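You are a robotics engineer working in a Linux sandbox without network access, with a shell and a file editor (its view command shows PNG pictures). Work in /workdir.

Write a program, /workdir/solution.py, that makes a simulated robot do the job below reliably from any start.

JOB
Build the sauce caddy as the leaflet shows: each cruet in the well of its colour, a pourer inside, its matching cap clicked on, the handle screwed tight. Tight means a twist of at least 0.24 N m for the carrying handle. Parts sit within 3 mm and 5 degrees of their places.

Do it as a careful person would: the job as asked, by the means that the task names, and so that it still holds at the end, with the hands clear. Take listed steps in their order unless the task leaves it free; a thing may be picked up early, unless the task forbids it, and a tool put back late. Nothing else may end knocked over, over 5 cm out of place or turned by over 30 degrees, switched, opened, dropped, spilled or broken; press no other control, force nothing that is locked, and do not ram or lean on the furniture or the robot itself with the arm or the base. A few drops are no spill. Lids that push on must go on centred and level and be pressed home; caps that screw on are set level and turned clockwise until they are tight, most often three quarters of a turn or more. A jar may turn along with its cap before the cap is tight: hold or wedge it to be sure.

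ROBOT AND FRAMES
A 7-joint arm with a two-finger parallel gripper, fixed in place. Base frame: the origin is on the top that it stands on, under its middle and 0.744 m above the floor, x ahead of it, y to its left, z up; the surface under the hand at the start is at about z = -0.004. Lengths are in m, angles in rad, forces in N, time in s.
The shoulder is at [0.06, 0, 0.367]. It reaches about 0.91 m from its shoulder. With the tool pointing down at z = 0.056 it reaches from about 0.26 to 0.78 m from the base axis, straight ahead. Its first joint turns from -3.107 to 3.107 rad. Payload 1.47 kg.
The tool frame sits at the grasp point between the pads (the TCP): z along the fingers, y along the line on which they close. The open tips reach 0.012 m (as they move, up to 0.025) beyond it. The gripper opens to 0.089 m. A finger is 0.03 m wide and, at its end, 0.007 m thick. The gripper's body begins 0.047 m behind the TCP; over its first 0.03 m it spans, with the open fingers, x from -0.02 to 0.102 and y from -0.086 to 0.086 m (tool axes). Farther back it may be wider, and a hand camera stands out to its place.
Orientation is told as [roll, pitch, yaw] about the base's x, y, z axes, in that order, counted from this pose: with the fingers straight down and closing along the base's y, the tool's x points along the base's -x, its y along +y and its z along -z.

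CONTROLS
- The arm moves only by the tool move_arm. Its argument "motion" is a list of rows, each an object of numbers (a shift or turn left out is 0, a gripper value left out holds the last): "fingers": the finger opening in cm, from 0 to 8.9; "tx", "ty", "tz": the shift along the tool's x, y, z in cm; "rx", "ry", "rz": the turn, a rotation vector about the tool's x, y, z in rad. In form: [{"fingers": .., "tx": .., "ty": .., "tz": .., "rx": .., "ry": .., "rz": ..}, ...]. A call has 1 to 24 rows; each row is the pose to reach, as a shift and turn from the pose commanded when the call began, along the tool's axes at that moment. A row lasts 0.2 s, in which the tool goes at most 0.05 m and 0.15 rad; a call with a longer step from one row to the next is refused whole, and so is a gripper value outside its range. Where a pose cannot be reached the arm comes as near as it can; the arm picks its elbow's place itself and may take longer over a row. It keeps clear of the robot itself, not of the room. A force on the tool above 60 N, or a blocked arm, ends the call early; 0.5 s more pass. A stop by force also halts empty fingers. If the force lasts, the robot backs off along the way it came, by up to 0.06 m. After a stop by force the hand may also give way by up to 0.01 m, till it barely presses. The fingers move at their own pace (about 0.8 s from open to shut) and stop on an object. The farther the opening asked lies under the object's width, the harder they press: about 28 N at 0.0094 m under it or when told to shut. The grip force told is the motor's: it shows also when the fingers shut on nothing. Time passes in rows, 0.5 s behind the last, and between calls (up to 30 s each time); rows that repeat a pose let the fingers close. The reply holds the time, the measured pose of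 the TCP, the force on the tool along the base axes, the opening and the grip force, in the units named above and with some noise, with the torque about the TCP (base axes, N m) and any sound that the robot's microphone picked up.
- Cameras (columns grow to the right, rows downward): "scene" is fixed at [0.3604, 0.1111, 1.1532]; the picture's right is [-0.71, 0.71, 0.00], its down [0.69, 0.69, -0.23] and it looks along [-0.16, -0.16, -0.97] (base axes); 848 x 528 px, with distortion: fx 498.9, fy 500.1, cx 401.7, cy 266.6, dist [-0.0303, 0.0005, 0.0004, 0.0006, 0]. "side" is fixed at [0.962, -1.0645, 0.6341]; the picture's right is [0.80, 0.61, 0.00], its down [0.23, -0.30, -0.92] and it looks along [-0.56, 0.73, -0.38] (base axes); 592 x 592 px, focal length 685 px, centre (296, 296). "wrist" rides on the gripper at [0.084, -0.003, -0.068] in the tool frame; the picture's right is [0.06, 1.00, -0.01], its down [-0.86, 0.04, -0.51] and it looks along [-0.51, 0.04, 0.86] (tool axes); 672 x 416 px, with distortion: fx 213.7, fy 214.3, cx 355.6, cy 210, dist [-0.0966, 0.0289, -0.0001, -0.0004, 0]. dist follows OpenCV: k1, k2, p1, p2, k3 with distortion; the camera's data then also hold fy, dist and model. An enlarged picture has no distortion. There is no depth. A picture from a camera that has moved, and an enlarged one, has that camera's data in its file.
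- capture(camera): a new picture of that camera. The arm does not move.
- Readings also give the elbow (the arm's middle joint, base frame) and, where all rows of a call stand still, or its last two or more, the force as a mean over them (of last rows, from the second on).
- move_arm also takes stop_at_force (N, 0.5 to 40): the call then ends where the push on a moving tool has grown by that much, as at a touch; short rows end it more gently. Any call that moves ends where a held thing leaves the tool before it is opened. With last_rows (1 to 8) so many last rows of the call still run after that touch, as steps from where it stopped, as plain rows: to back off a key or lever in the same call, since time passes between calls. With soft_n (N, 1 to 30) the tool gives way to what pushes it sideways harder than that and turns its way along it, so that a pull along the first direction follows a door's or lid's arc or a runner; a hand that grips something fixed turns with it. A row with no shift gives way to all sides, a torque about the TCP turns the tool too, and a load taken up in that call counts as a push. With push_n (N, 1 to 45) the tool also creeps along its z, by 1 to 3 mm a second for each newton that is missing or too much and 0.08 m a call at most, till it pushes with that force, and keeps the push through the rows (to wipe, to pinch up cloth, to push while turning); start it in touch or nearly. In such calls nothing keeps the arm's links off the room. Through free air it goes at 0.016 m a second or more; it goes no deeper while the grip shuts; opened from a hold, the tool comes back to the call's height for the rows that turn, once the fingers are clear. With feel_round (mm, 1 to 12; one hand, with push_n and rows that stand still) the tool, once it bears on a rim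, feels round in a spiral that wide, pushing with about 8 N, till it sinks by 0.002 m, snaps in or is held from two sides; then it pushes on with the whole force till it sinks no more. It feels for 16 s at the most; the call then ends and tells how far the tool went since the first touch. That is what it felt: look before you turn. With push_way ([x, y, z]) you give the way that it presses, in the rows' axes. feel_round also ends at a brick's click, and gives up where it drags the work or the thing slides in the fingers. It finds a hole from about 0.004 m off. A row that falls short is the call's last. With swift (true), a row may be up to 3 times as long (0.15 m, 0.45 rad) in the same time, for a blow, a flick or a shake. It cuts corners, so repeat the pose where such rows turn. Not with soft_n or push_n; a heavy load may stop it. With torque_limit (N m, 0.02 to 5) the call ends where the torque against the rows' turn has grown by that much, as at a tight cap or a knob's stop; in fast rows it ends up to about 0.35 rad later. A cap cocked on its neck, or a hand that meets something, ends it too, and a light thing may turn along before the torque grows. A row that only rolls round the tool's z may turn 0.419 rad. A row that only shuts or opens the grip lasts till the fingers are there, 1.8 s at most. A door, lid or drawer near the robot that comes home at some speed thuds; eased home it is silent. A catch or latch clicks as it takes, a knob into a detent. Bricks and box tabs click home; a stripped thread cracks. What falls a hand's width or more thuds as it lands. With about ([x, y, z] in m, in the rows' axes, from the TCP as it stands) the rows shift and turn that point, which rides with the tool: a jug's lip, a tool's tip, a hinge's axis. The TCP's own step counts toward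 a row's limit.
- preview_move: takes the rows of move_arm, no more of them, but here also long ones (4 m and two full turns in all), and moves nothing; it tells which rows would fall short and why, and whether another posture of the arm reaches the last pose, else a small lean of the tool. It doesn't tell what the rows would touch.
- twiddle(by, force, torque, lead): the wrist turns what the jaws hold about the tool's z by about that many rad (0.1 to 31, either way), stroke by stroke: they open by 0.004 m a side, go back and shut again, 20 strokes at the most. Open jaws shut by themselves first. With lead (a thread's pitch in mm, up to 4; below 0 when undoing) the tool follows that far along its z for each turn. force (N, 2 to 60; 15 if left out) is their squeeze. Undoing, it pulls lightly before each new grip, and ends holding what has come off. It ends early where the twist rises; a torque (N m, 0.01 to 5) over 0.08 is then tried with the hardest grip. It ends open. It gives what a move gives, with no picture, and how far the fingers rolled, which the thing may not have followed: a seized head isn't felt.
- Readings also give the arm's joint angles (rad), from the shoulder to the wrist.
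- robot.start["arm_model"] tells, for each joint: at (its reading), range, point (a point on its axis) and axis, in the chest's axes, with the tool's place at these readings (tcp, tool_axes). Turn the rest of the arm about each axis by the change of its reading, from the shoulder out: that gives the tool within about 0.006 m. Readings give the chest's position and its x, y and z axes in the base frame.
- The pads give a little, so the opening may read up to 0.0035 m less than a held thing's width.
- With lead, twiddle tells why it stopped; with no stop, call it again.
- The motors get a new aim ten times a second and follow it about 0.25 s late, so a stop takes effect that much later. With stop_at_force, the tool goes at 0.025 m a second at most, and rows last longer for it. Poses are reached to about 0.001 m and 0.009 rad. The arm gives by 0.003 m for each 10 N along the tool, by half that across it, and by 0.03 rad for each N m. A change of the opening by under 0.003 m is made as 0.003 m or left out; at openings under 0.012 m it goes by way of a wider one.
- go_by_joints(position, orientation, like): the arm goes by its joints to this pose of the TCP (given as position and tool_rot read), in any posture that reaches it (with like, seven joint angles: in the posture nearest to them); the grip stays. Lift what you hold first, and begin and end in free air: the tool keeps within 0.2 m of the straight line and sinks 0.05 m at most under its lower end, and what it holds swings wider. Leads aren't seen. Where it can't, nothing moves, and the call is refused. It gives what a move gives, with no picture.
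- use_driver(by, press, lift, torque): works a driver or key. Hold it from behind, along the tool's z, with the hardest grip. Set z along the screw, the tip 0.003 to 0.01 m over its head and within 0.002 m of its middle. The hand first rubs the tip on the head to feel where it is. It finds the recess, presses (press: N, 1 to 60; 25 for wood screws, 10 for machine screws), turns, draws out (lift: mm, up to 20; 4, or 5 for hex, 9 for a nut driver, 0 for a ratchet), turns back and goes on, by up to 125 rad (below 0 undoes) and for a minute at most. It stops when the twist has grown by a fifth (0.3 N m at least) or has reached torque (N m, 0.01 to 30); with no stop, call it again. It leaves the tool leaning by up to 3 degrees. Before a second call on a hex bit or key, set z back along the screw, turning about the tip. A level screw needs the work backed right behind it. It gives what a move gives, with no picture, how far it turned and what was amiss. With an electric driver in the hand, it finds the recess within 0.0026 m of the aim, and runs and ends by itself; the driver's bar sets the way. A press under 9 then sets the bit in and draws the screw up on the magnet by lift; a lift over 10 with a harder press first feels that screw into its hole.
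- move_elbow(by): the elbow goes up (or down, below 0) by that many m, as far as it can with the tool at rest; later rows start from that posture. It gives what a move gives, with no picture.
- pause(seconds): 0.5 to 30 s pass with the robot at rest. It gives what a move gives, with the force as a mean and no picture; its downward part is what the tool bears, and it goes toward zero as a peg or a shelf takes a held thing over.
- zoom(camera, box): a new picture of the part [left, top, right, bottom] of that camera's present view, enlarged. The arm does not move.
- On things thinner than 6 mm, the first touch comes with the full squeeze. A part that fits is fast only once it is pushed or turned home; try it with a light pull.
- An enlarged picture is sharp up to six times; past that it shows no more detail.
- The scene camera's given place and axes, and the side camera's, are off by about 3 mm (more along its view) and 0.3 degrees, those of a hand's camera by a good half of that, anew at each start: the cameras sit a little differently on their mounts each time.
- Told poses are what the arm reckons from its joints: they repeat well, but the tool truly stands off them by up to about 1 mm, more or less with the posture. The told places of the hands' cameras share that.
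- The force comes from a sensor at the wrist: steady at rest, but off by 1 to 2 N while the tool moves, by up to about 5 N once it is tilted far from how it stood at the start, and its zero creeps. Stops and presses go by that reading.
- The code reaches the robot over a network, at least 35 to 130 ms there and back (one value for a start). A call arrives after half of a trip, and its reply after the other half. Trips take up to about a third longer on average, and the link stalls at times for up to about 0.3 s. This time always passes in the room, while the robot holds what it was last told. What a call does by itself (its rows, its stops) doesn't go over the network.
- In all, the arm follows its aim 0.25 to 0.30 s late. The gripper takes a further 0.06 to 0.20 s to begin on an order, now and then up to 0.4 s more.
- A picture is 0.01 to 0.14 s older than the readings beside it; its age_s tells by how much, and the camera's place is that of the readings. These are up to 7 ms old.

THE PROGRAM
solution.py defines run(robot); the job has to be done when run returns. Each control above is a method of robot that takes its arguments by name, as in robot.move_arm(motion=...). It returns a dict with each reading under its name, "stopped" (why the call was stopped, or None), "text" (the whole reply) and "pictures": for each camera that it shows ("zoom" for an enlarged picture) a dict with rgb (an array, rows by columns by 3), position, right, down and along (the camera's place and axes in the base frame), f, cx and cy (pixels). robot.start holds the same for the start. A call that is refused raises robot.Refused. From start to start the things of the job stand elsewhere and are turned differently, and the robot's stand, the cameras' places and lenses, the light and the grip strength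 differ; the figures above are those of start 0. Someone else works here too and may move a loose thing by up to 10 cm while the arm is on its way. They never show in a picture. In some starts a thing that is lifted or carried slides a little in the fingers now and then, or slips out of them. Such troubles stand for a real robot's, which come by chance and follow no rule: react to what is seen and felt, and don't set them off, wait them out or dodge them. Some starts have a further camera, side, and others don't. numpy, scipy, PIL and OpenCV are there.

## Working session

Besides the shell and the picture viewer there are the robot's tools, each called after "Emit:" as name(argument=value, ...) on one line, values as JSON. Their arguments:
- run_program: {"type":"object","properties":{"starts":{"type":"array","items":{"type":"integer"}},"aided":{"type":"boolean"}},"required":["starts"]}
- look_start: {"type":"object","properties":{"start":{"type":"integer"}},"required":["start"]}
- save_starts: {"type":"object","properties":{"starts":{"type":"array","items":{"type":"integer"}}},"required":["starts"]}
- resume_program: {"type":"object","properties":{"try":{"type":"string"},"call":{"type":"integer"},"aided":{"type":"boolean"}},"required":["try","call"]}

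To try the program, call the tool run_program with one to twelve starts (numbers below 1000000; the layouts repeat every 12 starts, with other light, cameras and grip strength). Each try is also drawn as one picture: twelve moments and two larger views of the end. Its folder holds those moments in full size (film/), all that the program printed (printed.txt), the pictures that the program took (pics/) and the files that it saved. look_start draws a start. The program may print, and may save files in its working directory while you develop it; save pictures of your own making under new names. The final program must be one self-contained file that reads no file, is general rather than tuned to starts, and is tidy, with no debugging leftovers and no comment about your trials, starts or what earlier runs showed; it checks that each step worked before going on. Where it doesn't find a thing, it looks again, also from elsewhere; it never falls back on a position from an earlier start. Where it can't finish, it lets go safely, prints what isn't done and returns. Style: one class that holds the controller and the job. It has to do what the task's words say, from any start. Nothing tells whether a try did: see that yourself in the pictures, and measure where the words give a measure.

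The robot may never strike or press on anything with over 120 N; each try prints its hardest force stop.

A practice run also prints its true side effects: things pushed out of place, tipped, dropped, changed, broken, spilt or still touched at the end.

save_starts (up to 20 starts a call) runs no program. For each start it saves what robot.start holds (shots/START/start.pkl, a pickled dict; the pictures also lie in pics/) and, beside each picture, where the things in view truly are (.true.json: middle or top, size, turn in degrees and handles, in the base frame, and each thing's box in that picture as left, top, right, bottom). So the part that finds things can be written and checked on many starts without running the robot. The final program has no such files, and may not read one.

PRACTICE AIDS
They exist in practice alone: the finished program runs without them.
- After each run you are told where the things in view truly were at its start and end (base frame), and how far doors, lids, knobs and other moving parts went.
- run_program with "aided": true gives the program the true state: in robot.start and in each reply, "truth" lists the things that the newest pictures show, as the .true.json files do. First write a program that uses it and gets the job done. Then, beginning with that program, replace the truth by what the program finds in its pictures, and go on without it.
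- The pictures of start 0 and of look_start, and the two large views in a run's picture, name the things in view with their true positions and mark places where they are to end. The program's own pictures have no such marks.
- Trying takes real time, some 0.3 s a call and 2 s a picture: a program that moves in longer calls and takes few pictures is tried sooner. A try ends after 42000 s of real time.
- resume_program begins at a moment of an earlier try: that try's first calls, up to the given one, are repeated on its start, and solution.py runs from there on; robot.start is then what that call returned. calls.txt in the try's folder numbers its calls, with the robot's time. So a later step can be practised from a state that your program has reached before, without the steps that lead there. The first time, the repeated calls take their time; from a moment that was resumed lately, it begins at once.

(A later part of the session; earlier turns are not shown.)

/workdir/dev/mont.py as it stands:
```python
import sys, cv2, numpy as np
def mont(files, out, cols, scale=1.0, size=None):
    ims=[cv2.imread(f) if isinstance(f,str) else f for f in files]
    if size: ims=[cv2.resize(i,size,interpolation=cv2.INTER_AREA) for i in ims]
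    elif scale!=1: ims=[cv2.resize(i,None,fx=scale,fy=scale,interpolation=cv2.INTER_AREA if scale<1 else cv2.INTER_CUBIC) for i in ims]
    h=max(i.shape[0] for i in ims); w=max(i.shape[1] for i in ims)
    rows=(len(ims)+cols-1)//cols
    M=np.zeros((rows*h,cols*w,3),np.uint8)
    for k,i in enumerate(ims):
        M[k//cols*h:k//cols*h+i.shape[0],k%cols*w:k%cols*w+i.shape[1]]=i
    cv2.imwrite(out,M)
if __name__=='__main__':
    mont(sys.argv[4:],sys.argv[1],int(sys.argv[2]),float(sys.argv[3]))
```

Emit:
run_program(starts=[12,500005,2,3,16,29,6,31,32,9,10,35], aided=true)

```text
start 12: the program crashed; ended at 58 s after 38 calls; force stops 0; side effects: none; picture: runs/008_start12/film.png
truly, at the start (base frame, m): round caddy base middle [0.284, 0.102, 0.036], turned -37.0 degrees; steel sleeve middle [0.2, -0.094, 0.01], turned 53.0 degrees; five-ring guard middle [0.554, -0.08, 0.005], turned -34.0 degrees; white cruet middle [0.433, 0.156, 0.037], turned -173.0 degrees; pourer middle [0.457, -0.282, 0.012], turned 0.0 degrees; black cruet middle [0.194, 0.233, 0.037], turned 27.0 degrees; pourer middle [0.339, -0.179, 0.012], turned 40.0 degrees; yellow cruet middle [0.366, -0.124, 0.037], turned -26.0 degrees; pourer middle [0.144, 0.356, 0.012], turned -15.0 degrees; red cruet middle [0.186, 0.404, 0.037], turned 67.0 degrees; pourer middle [0.238, 0.312, 0.012], turned -26.0 degrees; green cruet middle [0.077, 0.302, 0.037], turned 16.0 degrees; pourer middle [0.207, -0.292, 0.012], turned 141.0 degrees; carrying handle middle [0.407, -0.05, 0.014], turned 32.0 degrees; white cruet cap middle [0.416, -0.19, 0.014], turned -23.0 degrees; black cruet cap middle [0.077, 0.4, 0.014], turned -94.0 degrees
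truly, at the end (base frame, m): round caddy base middle [0.229, 0.071, 0.036], turned -36.0 degrees; steel sleeve middle [0.2, -0.094, 0.01], turned 53.0 degrees; five-ring guard middle [0.554, -0.08, 0.005], turned -34.0 degrees; white cruet middle [0.433, 0.156, 0.037], turned -173.0 degrees; pourer middle [0.457, -0.282, 0.012], turned 0.0 degrees; black cruet middle [0.194, 0.233, 0.037], turned 27.0 degrees; pourer middle [0.339, -0.179, 0.012], turned 40.0 degrees; yellow cruet middle [0.366, -0.124, 0.037], turned -26.0 degrees; pourer middle [0.144, 0.356, 0.012], turned -15.0 degrees; red cruet middle [0.186, 0.404, 0.037], turned 67.0 degrees; pourer middle [0.238, 0.312, 0.012], turned -26.0 degrees; green cruet middle [0.077, 0.302, 0.037], turned 16.0 degrees; pourer middle [0.207, -0.292, 0.012], turned 141.0 degrees; carrying handle middle [0.407, -0.05, 0.014], turned 32.0 degrees; white cruet cap middle [0.416, -0.19, 0.014], turned -23.0 degrees; black cruet cap middle [0.077, 0.4, 0.014], turned -94.0 degrees
Traceback (most recent call last):
  File "solution.py", line 105, in run
    a.run([T@np.linalg.inv(a.T)@a.aim]); log(' corr',a.err(T))
    ~~~~~^^^^^^^^^^^^^^^^^^^^^^^^^^^^^^
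  File "solution.py", line 65, in run
    s.last=s.r.move_arm(motion=rows,**kw); s.aim=T
           ~~~~~~~~~~~~^^^^^^^^^^^^^^^^^^
Refused: row 1 steps farther than a row can; nothing moved

start 500005: the program ran to its end; ended at 125 s after 78 calls; force stops 0; side effects: none; picture: runs/008_start500005/film.png
truly, at the start (base frame, m): round caddy base middle [0.363, 0.091, 0.032], turned -50.0 degrees; steel sleeve middle [0.495, -0.138, 0.007], turned -134.0 degrees; five-ring guard middle [0.621, -0.059, 0.001], turned -60.0 degrees; white cruet middle [0.321, 0.263, 0.034], turned 177.0 degrees; pourer middle [0.56, 0.109, 0.008], turned -112.0 degrees; black cruet middle [0.245, 0.322, 0.034], turned -141.0 degrees; pourer middle [0.389, -0.217, 0.008], turned 71.0 degrees; yellow cruet middle [0.041, 0.329, 0.034], turned -116.0 degrees; pourer middle [0.162, 0.481, 0.008], turned 76.0 degrees; red cruet middle [0.248, -0.118, 0.034], turned 139.0 degrees; pourer middle [0.128, 0.388, 0.008], turned 47.0 degrees; green cruet middle [0.234, 0.189, 0.034], turned -74.0 degrees; pourer middle [0.385, 0.261, 0.008], turned -135.0 degrees; carrying handle middle [0.523, -0.346, 0.01], turned 122.0 degrees; white cruet cap middle [0.456, 0.208, 0.01], turned 5.0 degrees; black cruet cap middle [0.32, -0.1, 0.01], turned -34.0 degrees
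truly, at the end (base frame, m): round caddy base middle [0.363, 0.091, 0.032], turned -50.0 degrees; steel sleeve middle [0.495, -0.138, 0.007], turned -134.0 degrees; five-ring guard middle [0.621, -0.059, 0.001], turned -60.0 degrees; white cruet middle [0.321, 0.263, 0.034], turned 177.0 degrees; pourer middle [0.56, 0.109, 0.008], turned -112.0 degrees; black cruet middle [0.245, 0.322, 0.034], turned -141.0 degrees; pourer middle [0.389, -0.217, 0.008], turned 71.0 degrees; yellow cruet middle [0.041, 0.329, 0.034], turned -116.0 degrees; pourer middle [0.162, 0.481, 0.008], turned 76.0 degrees; red cruet middle [0.248, -0.118, 0.034], turned 139.0 degrees; pourer middle [0.128, 0.388, 0.008], turned 47.0 degrees; green cruet middle [0.234, 0.189, 0.034], turned -74.0 degrees; pourer middle [0.385, 0.261, 0.008], turned -135.0 degrees; carrying handle middle [0.523, -0.346, 0.01], turned 122.0 degrees; white cruet cap middle [0.456, 0.208, 0.01], turned 5.0 degrees; black cruet cap middle [0.32, -0.1, 0.01], turned -34.0 degrees

start 2: the program crashed; ended at 60 s after 37 calls; force stops 0; side effects: none; picture: runs/008_start2/film.png
truly, at the start (base frame, m): round caddy base middle [0.311, -0.114, 0.036], turned -99.0 degrees; steel sleeve middle [0.435, -0.227, 0.012], turned -29.0 degrees; five-ring guard middle [0.472, -0.394, 0.007], turned -62.0 degrees; white cruet middle [0.328, 0.039, 0.037], turned -116.0 degrees; pourer middle [0.135, -0.48, 0.013], turned -58.0 degrees; black cruet middle [0.399, 0.235, 0.037], turned 7.0 degrees; pourer middle [0.349, 0.101, 0.013], turned -21.0 degrees; yellow cruet middle [0.425, 0.03, 0.037], turned 143.0 degrees; pourer middle [0.236, -0.453, 0.013], turned 144.0 degrees; red cruet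 middle [0.417, 0.094, 0.037], turned -34.0 degrees; pourer middle [0.195, -0.26, 0.013], turned -170.0 degrees; green cruet middle [0.227, 0.01, 0.037], turned -36.0 degrees; pourer middle [0.25, 0.196, 0.013], turned 74.0 degrees; carrying handle middle [0.25, -0.396, 0.015], turned -30.0 degrees; white cruet cap middle [0.008, -0.341, 0.015], turned -89.0 degrees; black cruet cap middle [0.111, -0.247, 0.015], turned 134.0 degrees
truly, at the end (base frame, m): round caddy base middle [0.311, -0.114, 0.036], turned -99.0 degrees; steel sleeve middle [0.435, -0.227, 0.012], turned -29.0 degrees; five-ring guard middle [0.472, -0.394, 0.007], turned -62.0 degrees; white cruet middle [0.328, 0.039, 0.037], turned -116.0 degrees; pourer middle [0.135, -0.48, 0.013], turned -58.0 degrees; black cruet middle [0.399, 0.235, 0.037], turned 7.0 degrees; pourer middle [0.349, 0.101, 0.013], turned -21.0 degrees; yellow cruet middle [0.425, 0.03, 0.037], turned 143.0 degrees; pourer middle [0.236, -0.453, 0.013], turned 144.0 degrees; red cruet middle [0.417, 0.094, 0.037], turned -34.0 degrees; pourer middle [0.195, -0.26, 0.013], turned -170.0 degrees; green cruet middle [0.227, 0.01, 0.037], turned -36.0 degrees; pourer middle [0.25, 0.196, 0.013], turned 74.0 degrees; carrying handle middle [0.25, -0.396, 0.015], turned -30.0 degrees; white cruet cap middle [0.008, -0.341, 0.015], turned -89.0 degrees; black cruet cap middle [0.111, -0.247, 0.015], turned 134.0 degrees
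Traceback (most recent call last):
  File "solution.py", line 105, in run
    a.run([T@np.linalg.inv(a.T)@a.aim]); log(' corr',a.err(T))
    ~~~~~^^^^^^^^^^^^^^^^^^^^^^^^^^^^^^
  File "solution.py", line 65, in run
    s.last=s.r.move_arm(motion=rows,**kw); s.aim=T
           ~~~~~~~~~~~~^^^^^^^^^^^^^^^^^^
Refused: row 1 steps farther than a row can; nothing moved

start 3: the program ran to its end; ended at 103 s after 70 calls; force stops 0; side effects: none; picture: runs/008_start3/film.png
truly, at the start (base frame, m): round caddy base middle [0.279, -0.288, 0.039], turned -84.0 degrees; steel sleeve middle [0.37, -0.455, 0.013], turned 180.0 degrees; five-ring guard middle [0.325, -0.575, 0.008], turned -18.0 degrees; white cruet middle [0.277, 0.015, 0.04], turned -112.0 degrees; pourer middle [0.097, -0.485, 0.015], turned -22.0 degrees; black cruet middle [0.223, -0.105, 0.04], turned -93.0 degrees; pourer middle [0.149, -0.682, 0.015], turned 55.0 degrees; yellow cruet middle [0.397, -0.189, 0.04], turned -25.0 degrees; pourer middle [0.144, -0.377, 0.015], turned -78.0 degrees; red cruet middle [0.153, -0.166, 0.04], turned 153.0 degrees; pourer middle [0.299, -0.069, 0.015], turned -109.0 degrees; green cruet middle [0.443, -0.07, 0.04], turned 15.0 degrees; pourer middle [0.116, -0.255, 0.015], turned 156.0 degrees; carrying handle middle [0.405, -0.358, 0.016], turned -114.0 degrees; white cruet cap middle [0.297, 0.123, 0.017], turned 179.0 degrees; black cruet cap middle [0.141, -0.564, 0.017], turned 141.0 degrees
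truly, at the end (base frame, m): round caddy base middle [0.279, -0.288, 0.039], turned -84.0 degrees; steel sleeve middle [0.37, -0.455, 0.013], turned 180.0 degrees; five-ring guard middle [0.325, -0.575, 0.008], turned -18.0 degrees; white cruet middle [0.277, 0.015, 0.04], turned -112.0 degrees; pourer middle [0.097, -0.485, 0.015], turned -22.0 degrees; black cruet middle [0.223, -0.105, 0.04], turned -93.0 degrees; pourer middle [0.149, -0.682, 0.015], turned 55.0 degrees; yellow cruet middle [0.397, -0.189, 0.04], turned -25.0 degrees; pourer middle [0.144, -0.377, 0.015], turned -78.0 degrees; red cruet middle [0.153, -0.166, 0.04], turned 153.0 degrees; pourer middle [0.299, -0.069, 0.015], turned -109.0 degrees; green cruet middle [0.443, -0.07, 0.04], turned 15.0 degrees; pourer middle [0.116, -0.255, 0.015], turned 156.0 degrees; carrying handle middle [0.405, -0.358, 0.016], turned -114.0 degrees; white cruet cap middle [0.297, 0.123, 0.017], turned 179.0 degrees; black cruet cap middle [0.141, -0.564, 0.017], turned 141.0 degrees

start 16: the program ran to its end; ended at 115 s after 78 calls; force stops 0; side effects: none; picture: runs/008_start16/film.png
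truly, at the start (base frame, m): round caddy base middle [0.303, -0.292, 0.03], turned -99.0 degrees; steel sleeve middle [0.089, -0.513, 0.005], turned -5.0 degrees; five-ring guard middle [0.397, -0.59, 0.0], turned 6.0 degrees; white cruet middle [0.251, -0.433, 0.031], turned 65.0 degrees; pourer middle [0.207, -0.558, 0.006], turned -147.0 degrees; black cruet middle [0.275, -0.018, 0.031], turned 98.0 degrees; pourer middle [0.155, -0.204, 0.006], turned 141.0 degrees; yellow cruet middle [0.339, 0.081, 0.031], turned -119.0 degrees; pourer middle [0.413, 0.067, 0.006], turned -86.0 degrees; red cruet middle [0.35, -0.13, 0.031], turned 174.0 degrees; pourer middle [0.371, -0.475, 0.006], turned -15.0 degrees; green cruet middle [0.184, -0.056, 0.031], turned -116.0 degrees; pourer middle [0.144, -0.452, 0.006], turned 26.0 degrees; carrying handle middle [-0.028, -0.569, 0.008], turned 156.0 degrees; white cruet cap middle [0.108, -0.366, 0.008], turned -113.0 degrees; black cruet cap middle [0.423, -0.064, 0.008], turned -51.0 degrees
truly, at the end (base frame, m): round caddy base middle [0.303, -0.292, 0.03], turned -99.0 degrees; steel sleeve middle [0.089, -0.513, 0.005], turned -5.0 degrees; five-ring guard middle [0.397, -0.59, 0.0], turned 6.0 degrees; white cruet middle [0.251, -0.433, 0.031], turned 65.0 degrees; pourer middle [0.207, -0.558, 0.006], turned -147.0 degrees; black cruet middle [0.275, -0.018, 0.031], turned 98.0 degrees; pourer middle [0.155, -0.204, 0.006], turned 141.0 degrees; yellow cruet middle [0.339, 0.081, 0.031], turned -119.0 degrees; pourer middle [0.413, 0.067, 0.006], turned -86.0 degrees; red cruet middle [0.35, -0.13, 0.031], turned 174.0 degrees; pourer middle [0.371, -0.475, 0.006], turned -15.0 degrees; green cruet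 middle [0.184, -0.056, 0.031], turned -116.0 degrees; pourer middle [0.144, -0.452, 0.006], turned 26.0 degrees; carrying handle middle [-0.028, -0.569, 0.008], turned 156.0 degrees; white cruet cap middle [0.108, -0.366, 0.008], turned -113.0 degrees; black cruet cap middle [0.423, -0.064, 0.008], turned -51.0 degrees

start 29: the program ran to its end; ended at 109 s after 74 calls; force stops 0; side effects: none; picture: runs/008_start29/film.png
truly, at the start (base frame, m): round caddy base middle [0.291, -0.291, 0.027], turned -87.0 degrees; steel sleeve middle [0.153, -0.375, 0.004], turned 67.0 degrees; five-ring guard middle [0.321, -0.539, -0.001], turned -124.0 degrees; white cruet middle [0.155, -0.292, 0.028], turned -148.0 degrees; pourer middle [0.186, -0.508, 0.005], turned -75.0 degrees; black cruet middle [0.363, 0.145, 0.028], turned 145.0 degrees; pourer middle [0.375, 0.006, 0.005], turned 158.0 degrees; yellow cruet middle [0.426, -0.031, 0.028], turned -125.0 degrees; pourer middle [0.526, 0.124, 0.005], turned -167.0 degrees; red cruet middle [0.378, -0.147, 0.028], turned -89.0 degrees; pourer middle [0.044, -0.472, 0.005], turned 178.0 degrees; green cruet middle [0.516, -0.015, 0.028], turned 5.0 degrees; pourer middle [0.124, -0.514, 0.005], turned -95.0 degrees; carrying handle middle [0.248, -0.417, 0.006], turned 178.0 degrees; white cruet cap middle [0.054, -0.163, 0.007], turned 28.0 degrees; black cruet cap middle [0.427, -0.31, 0.007], turned 23.0 degrees
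truly, at the end (base frame, m): round caddy base middle [0.291, -0.291, 0.027], turned -87.0 degrees; steel sleeve middle [0.153, -0.375, 0.004], turned 67.0 degrees; five-ring guard middle [0.321, -0.539, -0.001], turned -124.0 degrees; white cruet middle [0.155, -0.292, 0.028], turned -148.0 degrees; pourer middle [0.186, -0.508, 0.005], turned -75.0 degrees; black cruet middle [0.363, 0.145, 0.028], turned 145.0 degrees; pourer middle [0.375, 0.006, 0.005], turned 158.0 degrees; yellow cruet middle [0.426, -0.031, 0.028], turned -125.0 degrees; pourer middle [0.526, 0.124, 0.005], turned -167.0 degrees; red cruet middle [0.378, -0.147, 0.028], turned -89.0 degrees; pourer middle [0.044, -0.472, 0.005], turned 178.0 degrees; green cruet middle [0.516, -0.015, 0.028], turned 5.0 degrees; pourer middle [0.124, -0.514, 0.005], turned -95.0 degrees; carrying handle middle [0.248, -0.417, 0.006], turned 178.0 degrees; white cruet cap middle [0.054, -0.163, 0.007], turned 28.0 degrees; black cruet cap middle [0.427, -0.31, 0.007], turned 23.0 degrees

start 6: the program crashed; ended at 64 s after 45 calls; force stops 0; side effects: none; picture: runs/008_start6/film.png
truly, at the start (base frame, m): round caddy base middle [0.305, -0.252, 0.03], turned -104.0 degrees; steel sleeve middle [0.39, -0.388, 0.006], turned -179.0 degrees; five-ring guard middle [0.391, -0.528, 0.001], turned 27.0 degrees; white cruet middle [0.32, -0.074, 0.032], turned -45.0 degrees; pourer middle [0.138, -0.23, 0.007], turned -56.0 degrees; black cruet middle [0.404, 0.182, 0.032], turned 98.0 degrees; pourer middle [0.459, -0.279, 0.007], turned -100.0 degrees; yellow cruet middle [0.321, -0.005, 0.032], turned 96.0 degrees; pourer middle [0.234, 0.126, 0.007], turned 84.0 degrees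; red cruet middle [0.426, -0.192, 0.032], turned -161.0 degrees; pourer middle [0.086, -0.466, 0.007], turned 122.0 degrees; green cruet middle [0.391, 0.009, 0.032], turned -80.0 degrees; pourer middle [0.328, -0.389, 0.007], turned 110.0 degrees; carrying handle middle [0.039, -0.583, 0.009], turned 105.0 degrees; white cruet cap middle [0.454, -0.021, 0.009], turned 98.0 degrees; black cruet cap middle [0.433, -0.406, 0.009], turned -65.0 degrees
truly, at the end (base frame, m): round caddy base middle [0.265, -0.197, 0.03], turned -102.0 degrees; steel sleeve middle [0.39, -0.388, 0.006], turned -179.0 degrees; five-ring guard middle [0.391, -0.528, 0.001], turned 27.0 degrees; white cruet middle [0.32, -0.074, 0.032], turned -45.0 degrees; pourer middle [0.138, -0.23, 0.007], turned -56.0 degrees; black cruet middle [0.404, 0.182, 0.032], turned 98.0 degrees; pourer middle [0.459, -0.279, 0.007], turned -100.0 degrees; yellow cruet middle [0.321, -0.005, 0.032], turned 96.0 degrees; pourer middle [0.234, 0.126, 0.007], turned 84.0 degrees; red cruet middle [0.426, -0.192, 0.032], turned -161.0 degrees; pourer middle [0.086, -0.466, 0.007], turned 122.0 degrees; green cruet middle [0.391, 0.009, 0.032], turned -80.0 degrees; pourer middle [0.328, -0.389, 0.007], turned 110.0 degrees; carrying handle middle [0.039, -0.583, 0.009], turned 105.0 degrees; white cruet cap middle [0.454, -0.021, 0.009], turned 98.0 degrees; black cruet cap middle [0.433, -0.406, 0.009], turned -65.0 degrees
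Traceback (most recent call last):
  File "solution.py", line 105, in run
    a.run([T@np.linalg.inv(a.T)@a.aim]); log(' corr',a.err(T))
    ~~~~~^^^^^^^^^^^^^^^^^^^^^^^^^^^^^^
  File "solution.py", line 65, in run
    s.last=s.r.move_arm(motion=rows,**kw); s.aim=T
           ~~~~~~~~~~~~^^^^^^^^^^^^^^^^^^
Refused: row 1 steps farther than a row can; nothing moved

start 31: the program ran to its end; ended at 127 s after 82 calls; force stops 0; side effects: none; picture: runs/008_start31/film.png
truly, at the start (base frame, m): round caddy base middle [0.296, -0.285, 0.034], turned -104.0 degrees; steel sleeve middle [0.419, -0.132, 0.01], turned 139.0 degrees; five-ring guard middle [0.391, -0.565, 0.005], turned -89.0 degrees; white cruet middle [0.423, -0.35, 0.035], turned 112.0 degrees; pourer middle [0.211, -0.487, 0.011], turned -75.0 degrees; black cruet middle [0.102, -0.235, 0.035], turned -5.0 degrees; pourer middle [0.169, -0.305, 0.011], turned -140.0 degrees; yellow cruet middle [0.367, 0.143, 0.035], turned -112.0 degrees; pourer middle [0.253, -0.165, 0.011], turned -12.0 degrees; red cruet middle [0.4, 0.017, 0.035], turned -118.0 degrees; pourer middle [0.277, -0.111, 0.011], turned -25.0 degrees; green cruet middle [0.203, -0.037, 0.035], turned -51.0 degrees; pourer middle [0.13, -0.484, 0.011], turned -57.0 degrees; carrying handle middle [0.052, -0.433, 0.013], turned 172.0 degrees; white cruet cap middle [0.135, -0.587, 0.013], turned 4.0 degrees; black cruet cap middle [0.256, -0.529, 0.013], turned 105.0 degrees
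truly, at the end (base frame, m): round caddy base middle [0.296, -0.285, 0.034], turned -104.0 degrees; steel sleeve middle [0.419, -0.132, 0.01], turned 139.0 degrees; five-ring guard middle [0.391, -0.565, 0.005], turned -89.0 degrees; white cruet middle [0.423, -0.35, 0.035], turned 112.0 degrees; pourer middle [0.211, -0.487, 0.011], turned -75.0 degrees; black cruet middle [0.102, -0.235, 0.035], turned -5.0 degrees; pourer middle [0.169, -0.305, 0.011], turned -140.0 degrees; yellow cruet middle [0.367, 0.143, 0.035], turned -112.0 degrees; pourer middle [0.253, -0.165, 0.011], turned -12.0 degrees; red cruet middle [0.4, 0.017, 0.035], turned -118.0 degrees; pourer middle [0.277, -0.111, 0.011], turned -25.0 degrees; green cruet middle [0.203, -0.037, 0.035], turned -51.0 degrees; pourer middle [0.13, -0.484, 0.011], turned -57.0 degrees; carrying handle middle [0.052, -0.433, 0.013], turned 172.0 degrees; white cruet cap middle [0.135, -0.587, 0.013], turned 4.0 degrees; black cruet cap middle [0.256, -0.529, 0.013], turned 105.0 degrees

start 32: the program ran to its end; ended at 118 s after 78 calls; force stops 0; side effects: none; picture: runs/008_start32/film.png
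truly, at the start (base frame, m): round caddy base middle [0.261, -0.309, 0.025], turned 111.0 degrees; steel sleeve middle [0.502, -0.052, 0.002], turned 81.0 degrees; five-ring guard middle [0.376, -0.554, -0.002], turned -99.0 degrees; white cruet middle [0.404, -0.115, 0.026], turned -167.0 degrees; pourer middle [0.045, -0.588, 0.004], turned 43.0 degrees; black cruet middle [0.347, -0.117, 0.026], turned 119.0 degrees; pourer middle [0.234, -0.599, 0.004], turned -43.0 degrees; yellow cruet middle [0.242, -0.064, 0.026], turned -107.0 degrees; pourer middle [0.27, 0.015, 0.004], turned 81.0 degrees; red cruet middle [0.082, -0.2, 0.026], turned 26.0 degrees; pourer middle [0.376, 0.033, 0.004], turned 33.0 degrees; green cruet middle [0.342, -0.03, 0.026], turned -49.0 degrees; pourer middle [0.096, -0.262, 0.004], turned -128.0 degrees; carrying handle middle [0.017, -0.485, 0.005], turned -42.0 degrees; white cruet cap middle [0.076, -0.383, 0.006], turned -147.0 degrees; black cruet cap middle [0.116, -0.641, 0.006], turned -7.0 degrees
truly, at the end (base frame, m): round caddy base middle [0.261, -0.309, 0.025], turned 111.0 degrees; steel sleeve middle [0.502, -0.052, 0.002], turned 81.0 degrees; five-ring guard middle [0.376, -0.554, -0.002], turned -99.0 degrees; white cruet middle [0.404, -0.115, 0.026], turned -167.0 degrees; pourer middle [0.045, -0.588, 0.004], turned 43.0 degrees; black cruet middle [0.347, -0.117, 0.026], turned 119.0 degrees; pourer middle [0.234, -0.599, 0.004], turned -43.0 degrees; yellow cruet middle [0.242, -0.064, 0.026], turned -107.0 degrees; pourer middle [0.27, 0.015, 0.004], turned 81.0 degrees; red cruet middle [0.082, -0.2, 0.026], turned 26.0 degrees; pourer middle [0.376, 0.033, 0.004], turned 33.0 degrees; green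 cruet middle [0.342, -0.03, 0.026], turned -49.0 degrees; pourer middle [0.096, -0.262, 0.004], turned -128.0 degrees; carrying handle middle [0.017, -0.485, 0.005], turned -42.0 degrees; white cruet cap middle [0.076, -0.383, 0.006], turned -147.0 degrees; black cruet cap middle [0.116, -0.641, 0.006], turned -7.0 degrees

start 9: the program crashed; ended at 57 s after 37 calls; force stops 0; side effects: none; picture: runs/008_start9/film.png
truly, at the start (base frame, m): round caddy base middle [0.31, 0.123, 0.038], turned -32.0 degrees; steel sleeve middle [0.158, 0.064, 0.012], turned 101.0 degrees; five-ring guard middle [0.534, -0.042, 0.007], turned -32.0 degrees; white cruet middle [0.27, 0.349, 0.039], turned -29.0 degrees; pourer middle [0.497, -0.255, 0.014], turned 154.0 degrees; black cruet middle [0.178, 0.16, 0.039], turned 105.0 degrees; pourer middle [-0.044, 0.376, 0.014], turned -70.0 degrees; yellow cruet middle [0.17, 0.38, 0.039], turned -46.0 degrees; pourer middle [0.4, -0.171, 0.014], turned -14.0 degrees; red cruet middle [0.214, -0.171, 0.039], turned 69.0 degrees; pourer middle [0.161, 0.433, 0.014], turned 152.0 degrees; green cruet middle [0.157, 0.266, 0.039], turned -118.0 degrees; pourer middle [0.437, 0.204, 0.014], turned -41.0 degrees; carrying handle middle [0.23, -0.055, 0.016], turned -31.0 degrees; white cruet cap middle [0.493, -0.172, 0.016], turned -72.0 degrees; black cruet cap middle [0.211, 0.232, 0.016], turned -75.0 degrees
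truly, at the end (base frame, m): round caddy base middle [0.31, 0.123, 0.038], turned -32.0 degrees; steel sleeve middle [0.158, 0.064, 0.012], turned 101.0 degrees; five-ring guard middle [0.534, -0.042, 0.007], turned -32.0 degrees; white cruet middle [0.27, 0.349, 0.039], turned -29.0 degrees; pourer middle [0.497, -0.255, 0.014], turned 154.0 degrees; black cruet middle [0.178, 0.16, 0.039], turned 105.0 degrees; pourer middle [-0.044, 0.376, 0.014], turned -70.0 degrees; yellow cruet middle [0.17, 0.38, 0.039], turned -46.0 degrees; pourer middle [0.4, -0.171, 0.014], turned -14.0 degrees; red cruet middle [0.214, -0.171, 0.039], turned 69.0 degrees; pourer middle [0.161, 0.433, 0.014], turned 152.0 degrees; green cruet middle [0.157, 0.266, 0.039], turned -118.0 degrees; pourer middle [0.437, 0.204, 0.014], turned -41.0 degrees; carrying handle middle [0.23, -0.055, 0.016], turned -31.0 degrees; white cruet cap middle [0.493, -0.172, 0.016], turned -72.0 degrees; black cruet cap middle [0.211, 0.232, 0.016], turned -75.0 degrees
Traceback (most recent call last):
  File "solution.py", line 105, in run
    a.run([T@np.linalg.inv(a.T)@a.aim]); log(' corr',a.err(T))
    ~~~~~^^^^^^^^^^^^^^^^^^^^^^^^^^^^^^
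  File "solution.py", line 65, in run
    s.last=s.r.move_arm(motion=rows,**kw); s.aim=T
           ~~~~~~~~~~~~^^^^^^^^^^^^^^^^^^
Refused: row 1 steps farther than a row can; nothing moved

start 10: the program ran to its end; ended at 117 s after 78 calls; force stops 0; side effects: none; picture: runs/008_start10/film.png
truly, at the start (base frame, m): round caddy base middle [0.33, -0.128, 0.031], turned -9.0 degrees; steel sleeve middle [0.174, -0.241, 0.008], turned -11.0 degrees; five-ring guard middle [0.368, -0.403, 0.004], turned -99.0 degrees; white cruet middle [0.439, 0.134, 0.032], turned -22.0 degrees; pourer middle [0.175, -0.415, 0.01], turned 64.0 degrees; black cruet middle [0.33, 0.005, 0.032], turned -115.0 degrees; pourer middle [0.252, -0.006, 0.01], turned -55.0 degrees; yellow cruet middle [0.164, 0.113, 0.032], turned -11.0 degrees; pourer middle [0.283, -0.271, 0.01], turned 163.0 degrees; red cruet middle [0.403, 0.28, 0.032], turned -15.0 degrees; pourer middle [0.229, -0.433, 0.01], turned 14.0 degrees; green cruet middle [0.304, 0.069, 0.032], turned -84.0 degrees; pourer middle [0.146, -0.164, 0.01], turned -103.0 degrees; carrying handle middle [0.196, -0.32, 0.011], turned 41.0 degrees; white cruet cap middle [0.405, -0.021, 0.012], turned 91.0 degrees; black cruet cap middle [0.107, -0.349, 0.012], turned -118.0 degrees
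truly, at the end (base frame, m): round caddy base middle [0.33, -0.128, 0.031], turned -9.0 degrees; steel sleeve middle [0.174, -0.241, 0.008], turned -11.0 degrees; five-ring guard middle [0.368, -0.403, 0.004], turned -99.0 degrees; white cruet middle [0.439, 0.134, 0.032], turned -22.0 degrees; pourer middle [0.175, -0.415, 0.01], turned 64.0 degrees; black cruet middle [0.33, 0.005, 0.032], turned -115.0 degrees; pourer middle [0.252, -0.006, 0.01], turned -55.0 degrees; yellow cruet middle [0.164, 0.113, 0.032], turned -11.0 degrees; pourer middle [0.283, -0.271, 0.01], turned 163.0 degrees; red cruet middle [0.403, 0.28, 0.032], turned -15.0 degrees; pourer middle [0.229, -0.433, 0.01], turned 14.0 degrees; green cruet middle [0.304, 0.069, 0.032], turned -84.0 degrees; pourer middle [0.146, -0.164, 0.01], turned -103.0 degrees; carrying handle middle [0.196, -0.32, 0.011], turned 41.0 degrees; white cruet cap middle [0.405, -0.021, 0.012], turned 91.0 degrees; black cruet cap middle [0.107, -0.349, 0.012], turned -118.0 degrees

start 35: the program ran to its end; ended at 109 s after 74 calls; force stops 0; side effects: none; picture: runs/008_start35/film.png
truly, at the start (base frame, m): round caddy base middle [0.422, 0.032, 0.026], turned -60.0 degrees; steel sleeve middle [0.463, -0.155, 0.004], turned -23.0 degrees; five-ring guard middle [0.634, -0.071, -0.001], turned -43.0 degrees; white cruet middle [0.368, 0.213, 0.027], turned -11.0 degrees; pourer middle [0.404, -0.152, 0.005], turned 106.0 degrees; black cruet middle [0.095, 0.273, 0.027], turned 61.0 degrees; pourer middle [0.429, -0.285, 0.005], turned 12.0 degrees; yellow cruet middle [0.203, 0.04, 0.027], turned -118.0 degrees; pourer middle [0.626, -0.267, 0.005], turned -47.0 degrees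; red cruet middle [0.258, -0.093, 0.027], turned -46.0 degrees; pourer middle [0.227, 0.287, 0.005], turned -65.0 degrees; green cruet middle [0.274, 0.172, 0.027], turned -74.0 degrees; pourer middle [0.251, 0.226, 0.005], turned 23.0 degrees; carrying handle middle [0.372, -0.373, 0.007], turned -30.0 degrees; white cruet cap middle [0.539, -0.205, 0.007], turned -77.0 degrees; black cruet cap middle [0.31, -0.276, 0.007], turned -9.0 degrees
truly, at the end (base frame, m): round caddy base middle [0.422, 0.032, 0.026], turned -60.0 degrees; steel sleeve middle [0.463, -0.155, 0.004], turned -23.0 degrees; five-ring guard middle [0.634, -0.071, -0.001], turned -43.0 degrees; white cruet middle [0.368, 0.213, 0.027], turned -11.0 degrees; pourer middle [0.404, -0.152, 0.005], turned 106.0 degrees; black cruet middle [0.095, 0.273, 0.027], turned 61.0 degrees; pourer middle [0.429, -0.285, 0.005], turned 12.0 degrees; yellow cruet middle [0.203, 0.04, 0.027], turned -118.0 degrees; pourer middle [0.626, -0.267, 0.005], turned -47.0 degrees; red cruet middle [0.258, -0.093, 0.027], turned -46.0 degrees; pourer middle [0.227, 0.287, 0.005], turned -65.0 degrees; green cruet middle [0.274, 0.172, 0.027], turned -74.0 degrees; pourer middle [0.251, 0.226, 0.005], turned 23.0 degrees; carrying handle middle [0.372, -0.373, 0.007], turned -30.0 degrees; white cruet cap middle [0.539, -0.205, 0.007], turned -77.0 degrees; black cruet cap middle [0.31, -0.276, 0.007], turned -9.0 degrees
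```

```bash
cd /workdir; ls runs; d=$(ls -d runs/* | tail -1); cat $d/log.txt; grep -h STOP runs/*/log.txt; tail -qn1 runs/*/log.txt | cut -c1-50
```

```text
002_start4
005_start1
006_start1
007_start1
008_start10
008_start12
008_start16
008_start2
008_start29
008_start3
008_start31
008_start32
008_start35
008_start500005
008_start6
008_start9
[0.443, -0.248, 0.012, 2.234, 0.003, 1.154, -0.002] [-0.   0.   0.5  0.9 -1.8 -1.6]
[-0.2 -0.3 -0.4  2.8 -2.3 -0. ]
[-0.5  0.6  0.1 -2.2 -1.8  3.6]
[-0.6  0.2  0.1 -2.7  0.9  0.6]
[ 0.2  0.8 -0.1  0.9 -1.8 -3. ]
[-0.5  0.4 -0.1  4.2 -2.7 -0. ]
[ 0.2 -0.  -0.2  2.8  0.6  1.6]
cal [-1.   0.   0.2  4.4 -2.3  2.4]
cal [ 0.1  0.1 -0.7  0.6  5.   1.4]
cal [  9.8   5.6  -5.3 -54.4  79.4 245.5]
cal [ -2.9  24.5 -14.2 -54.1  86.8 251.8]
cal [  7.9  18.2  -9.2 -54.   75.7 245.9]
cal [  1.8  13.1 -10.1 -53.4  82.7 249.7]
five-ring guard [ 37.4  75.3 -23.  -55.3  89.3 249.1]
 pause [ 37.   75.1 -22.7 -57.3  87.2 251.1]
70 -1.57 [(0.02, 0.3, "robot's body"), (0.08, 0.26
96.7863302230835 116.5
 pause [  58.3  176.2  -53.  -129.1  160.2  500.1]
99.64904642105103 115.2
 pause [ 37.2  41.1 -25.4  32.9  98.4 251. ]
94.00490212440491 108.7
90.04343938827515 102.5
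99.69519400596619 126.9
101.04582595825195 117.8
86.82146620750427 109.1
107.85970330238342 125.0
 pause [   3.7   64.1   22.4   -2.5    1.4 -596.8]
 pause [ 37.   75.1 -22.7 -57.3  87.2 251.1]
```

```bash
cd /workdir; sed -n 8,32p runs/008_start16/log.txt; for s in 12 2 6; do echo $s; sed -n 8,13p runs/008_start$s/log.txt; done; python3 dev/mont.py /tmp/a.png 3 0.9 $(ls runs/008_start3/pics/*zoom.png | sed -n '3,8p;13,14p;19,25p')
```

```text
cal [ 0.9  0.1  0.   0.   0.  -0.7]
cal [ 0.4  0.   0.   2.7  2.4 -2.7]
cal [ 0.9  0.1 -0.6  3.4  5.3  3.4]
cal [ 0.3  0.  -0.4  0.   0.  -0.9]
cal [ 0.3  0.6 -0.3 -3.8  1.2  0.1]
cal [ 0.5 -0.3 -1.   2.7  4.2  0.1]
steel sleeve [ 0.  -0.4 -1.1  4.1 -1.8  2.7]
 pause [ 0.5 -0.2 -0.8  2.   0.1  4.7]
 corr [ 0.5 -0.3  0.3  2.   0.1 -4.3]
 corr [-1.   0.1  0.   2.   0.1 -4.3]
 corr [ 0.3 -0.1  0.3 -4.7 -5.3  4.7]
steel sleeve [ 0.5  0.1 -0.1 -4.2  1.5 -3.3]
five-ring guard [ 0.5 -0.5 -0.2  1.6  3.2 -2.8]
 pause [ 0.6 -0.1 -0.8  3.   2.8 -5.8]
 corr [-0.5 -0.4  0.  -4.3 -2.5  3.2]
 corr [ 0.8 -0.1  0.6  2.6  1.5  3.2]
 corr [-0.8  0.6  0.   2.6  1.5  3.2]
five-ring guard [ 0.7 -0.4 -0.5  0.6 -0.8 -2.8]
white cruet [ 0.6  0.3  0.  -3.   1.9  1.8]
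 pause [ 0.6  0.  -0.3 -1.6  3.7 -2.2]
 corr [ 0.  -0.5 -0.3  3.8 -3.8 -2.2]
 corr [-0.2 -0.2  0.7 -1.6  3.7  6.8]
 corr [ 0.   0.1 -0.8  3.8 -3.8 -2.2]
white cruet [ 0.4 -0.3 -0.5 -2.7  0.8 -5.2]
pourer [ 0.3 -0.6 -1.1  3.2 -0.2 -1.4]
12
cal [-0.3 -0.1 -0.1 -1.6  3.2 -2.7]
cal [-0.4 -0.2 -0.9 -4.9  0.7  0.3]
cal [  21.4   10.2  -10.3 -124.6  157.8  500.2]
cal [  -8.6   44.1  -28.6 -128.7  155.9  499.1]
cal [  12.    34.5  -20.2 -126.5  158.   497.6]
cal [   3.7   24.2  -18.9 -128.6  161.   497.5]
2
cal [-0.3  0.3  0.4  3.9  0.8 -4.1]
cal [ 0.  -0.2 -0.4 -1.1  1.7 -1.1]
cal [ 10.9  -4.4  -5.4  31.1  93.2 248.2]
cal [ 17.4  17.3 -13.8  33.2 101.  250.6]
cal [ 19.2   5.9  -9.2  27.2  90.6 246.6]
cal [ 12.3   6.1  -9.2  30.9  95.8 253.1]
6
cal [-0.6  0.1  0.4 -0.3 -2.  -2.9]
cal [-0.1 -0.1  0.   2.5  2.6  0.1]
cal [-0.1  0.5  0.1 -3.4 -0.8 -0.9]
cal [-0.3  0.2  0.3 -2.7 -0.1 -2.3]
cal [-0.7  0.4  0.6 -1.9  0.5 -0.1]
cal [-0.4  0.2 -0.4  3.7  2.5 -4.1]
```

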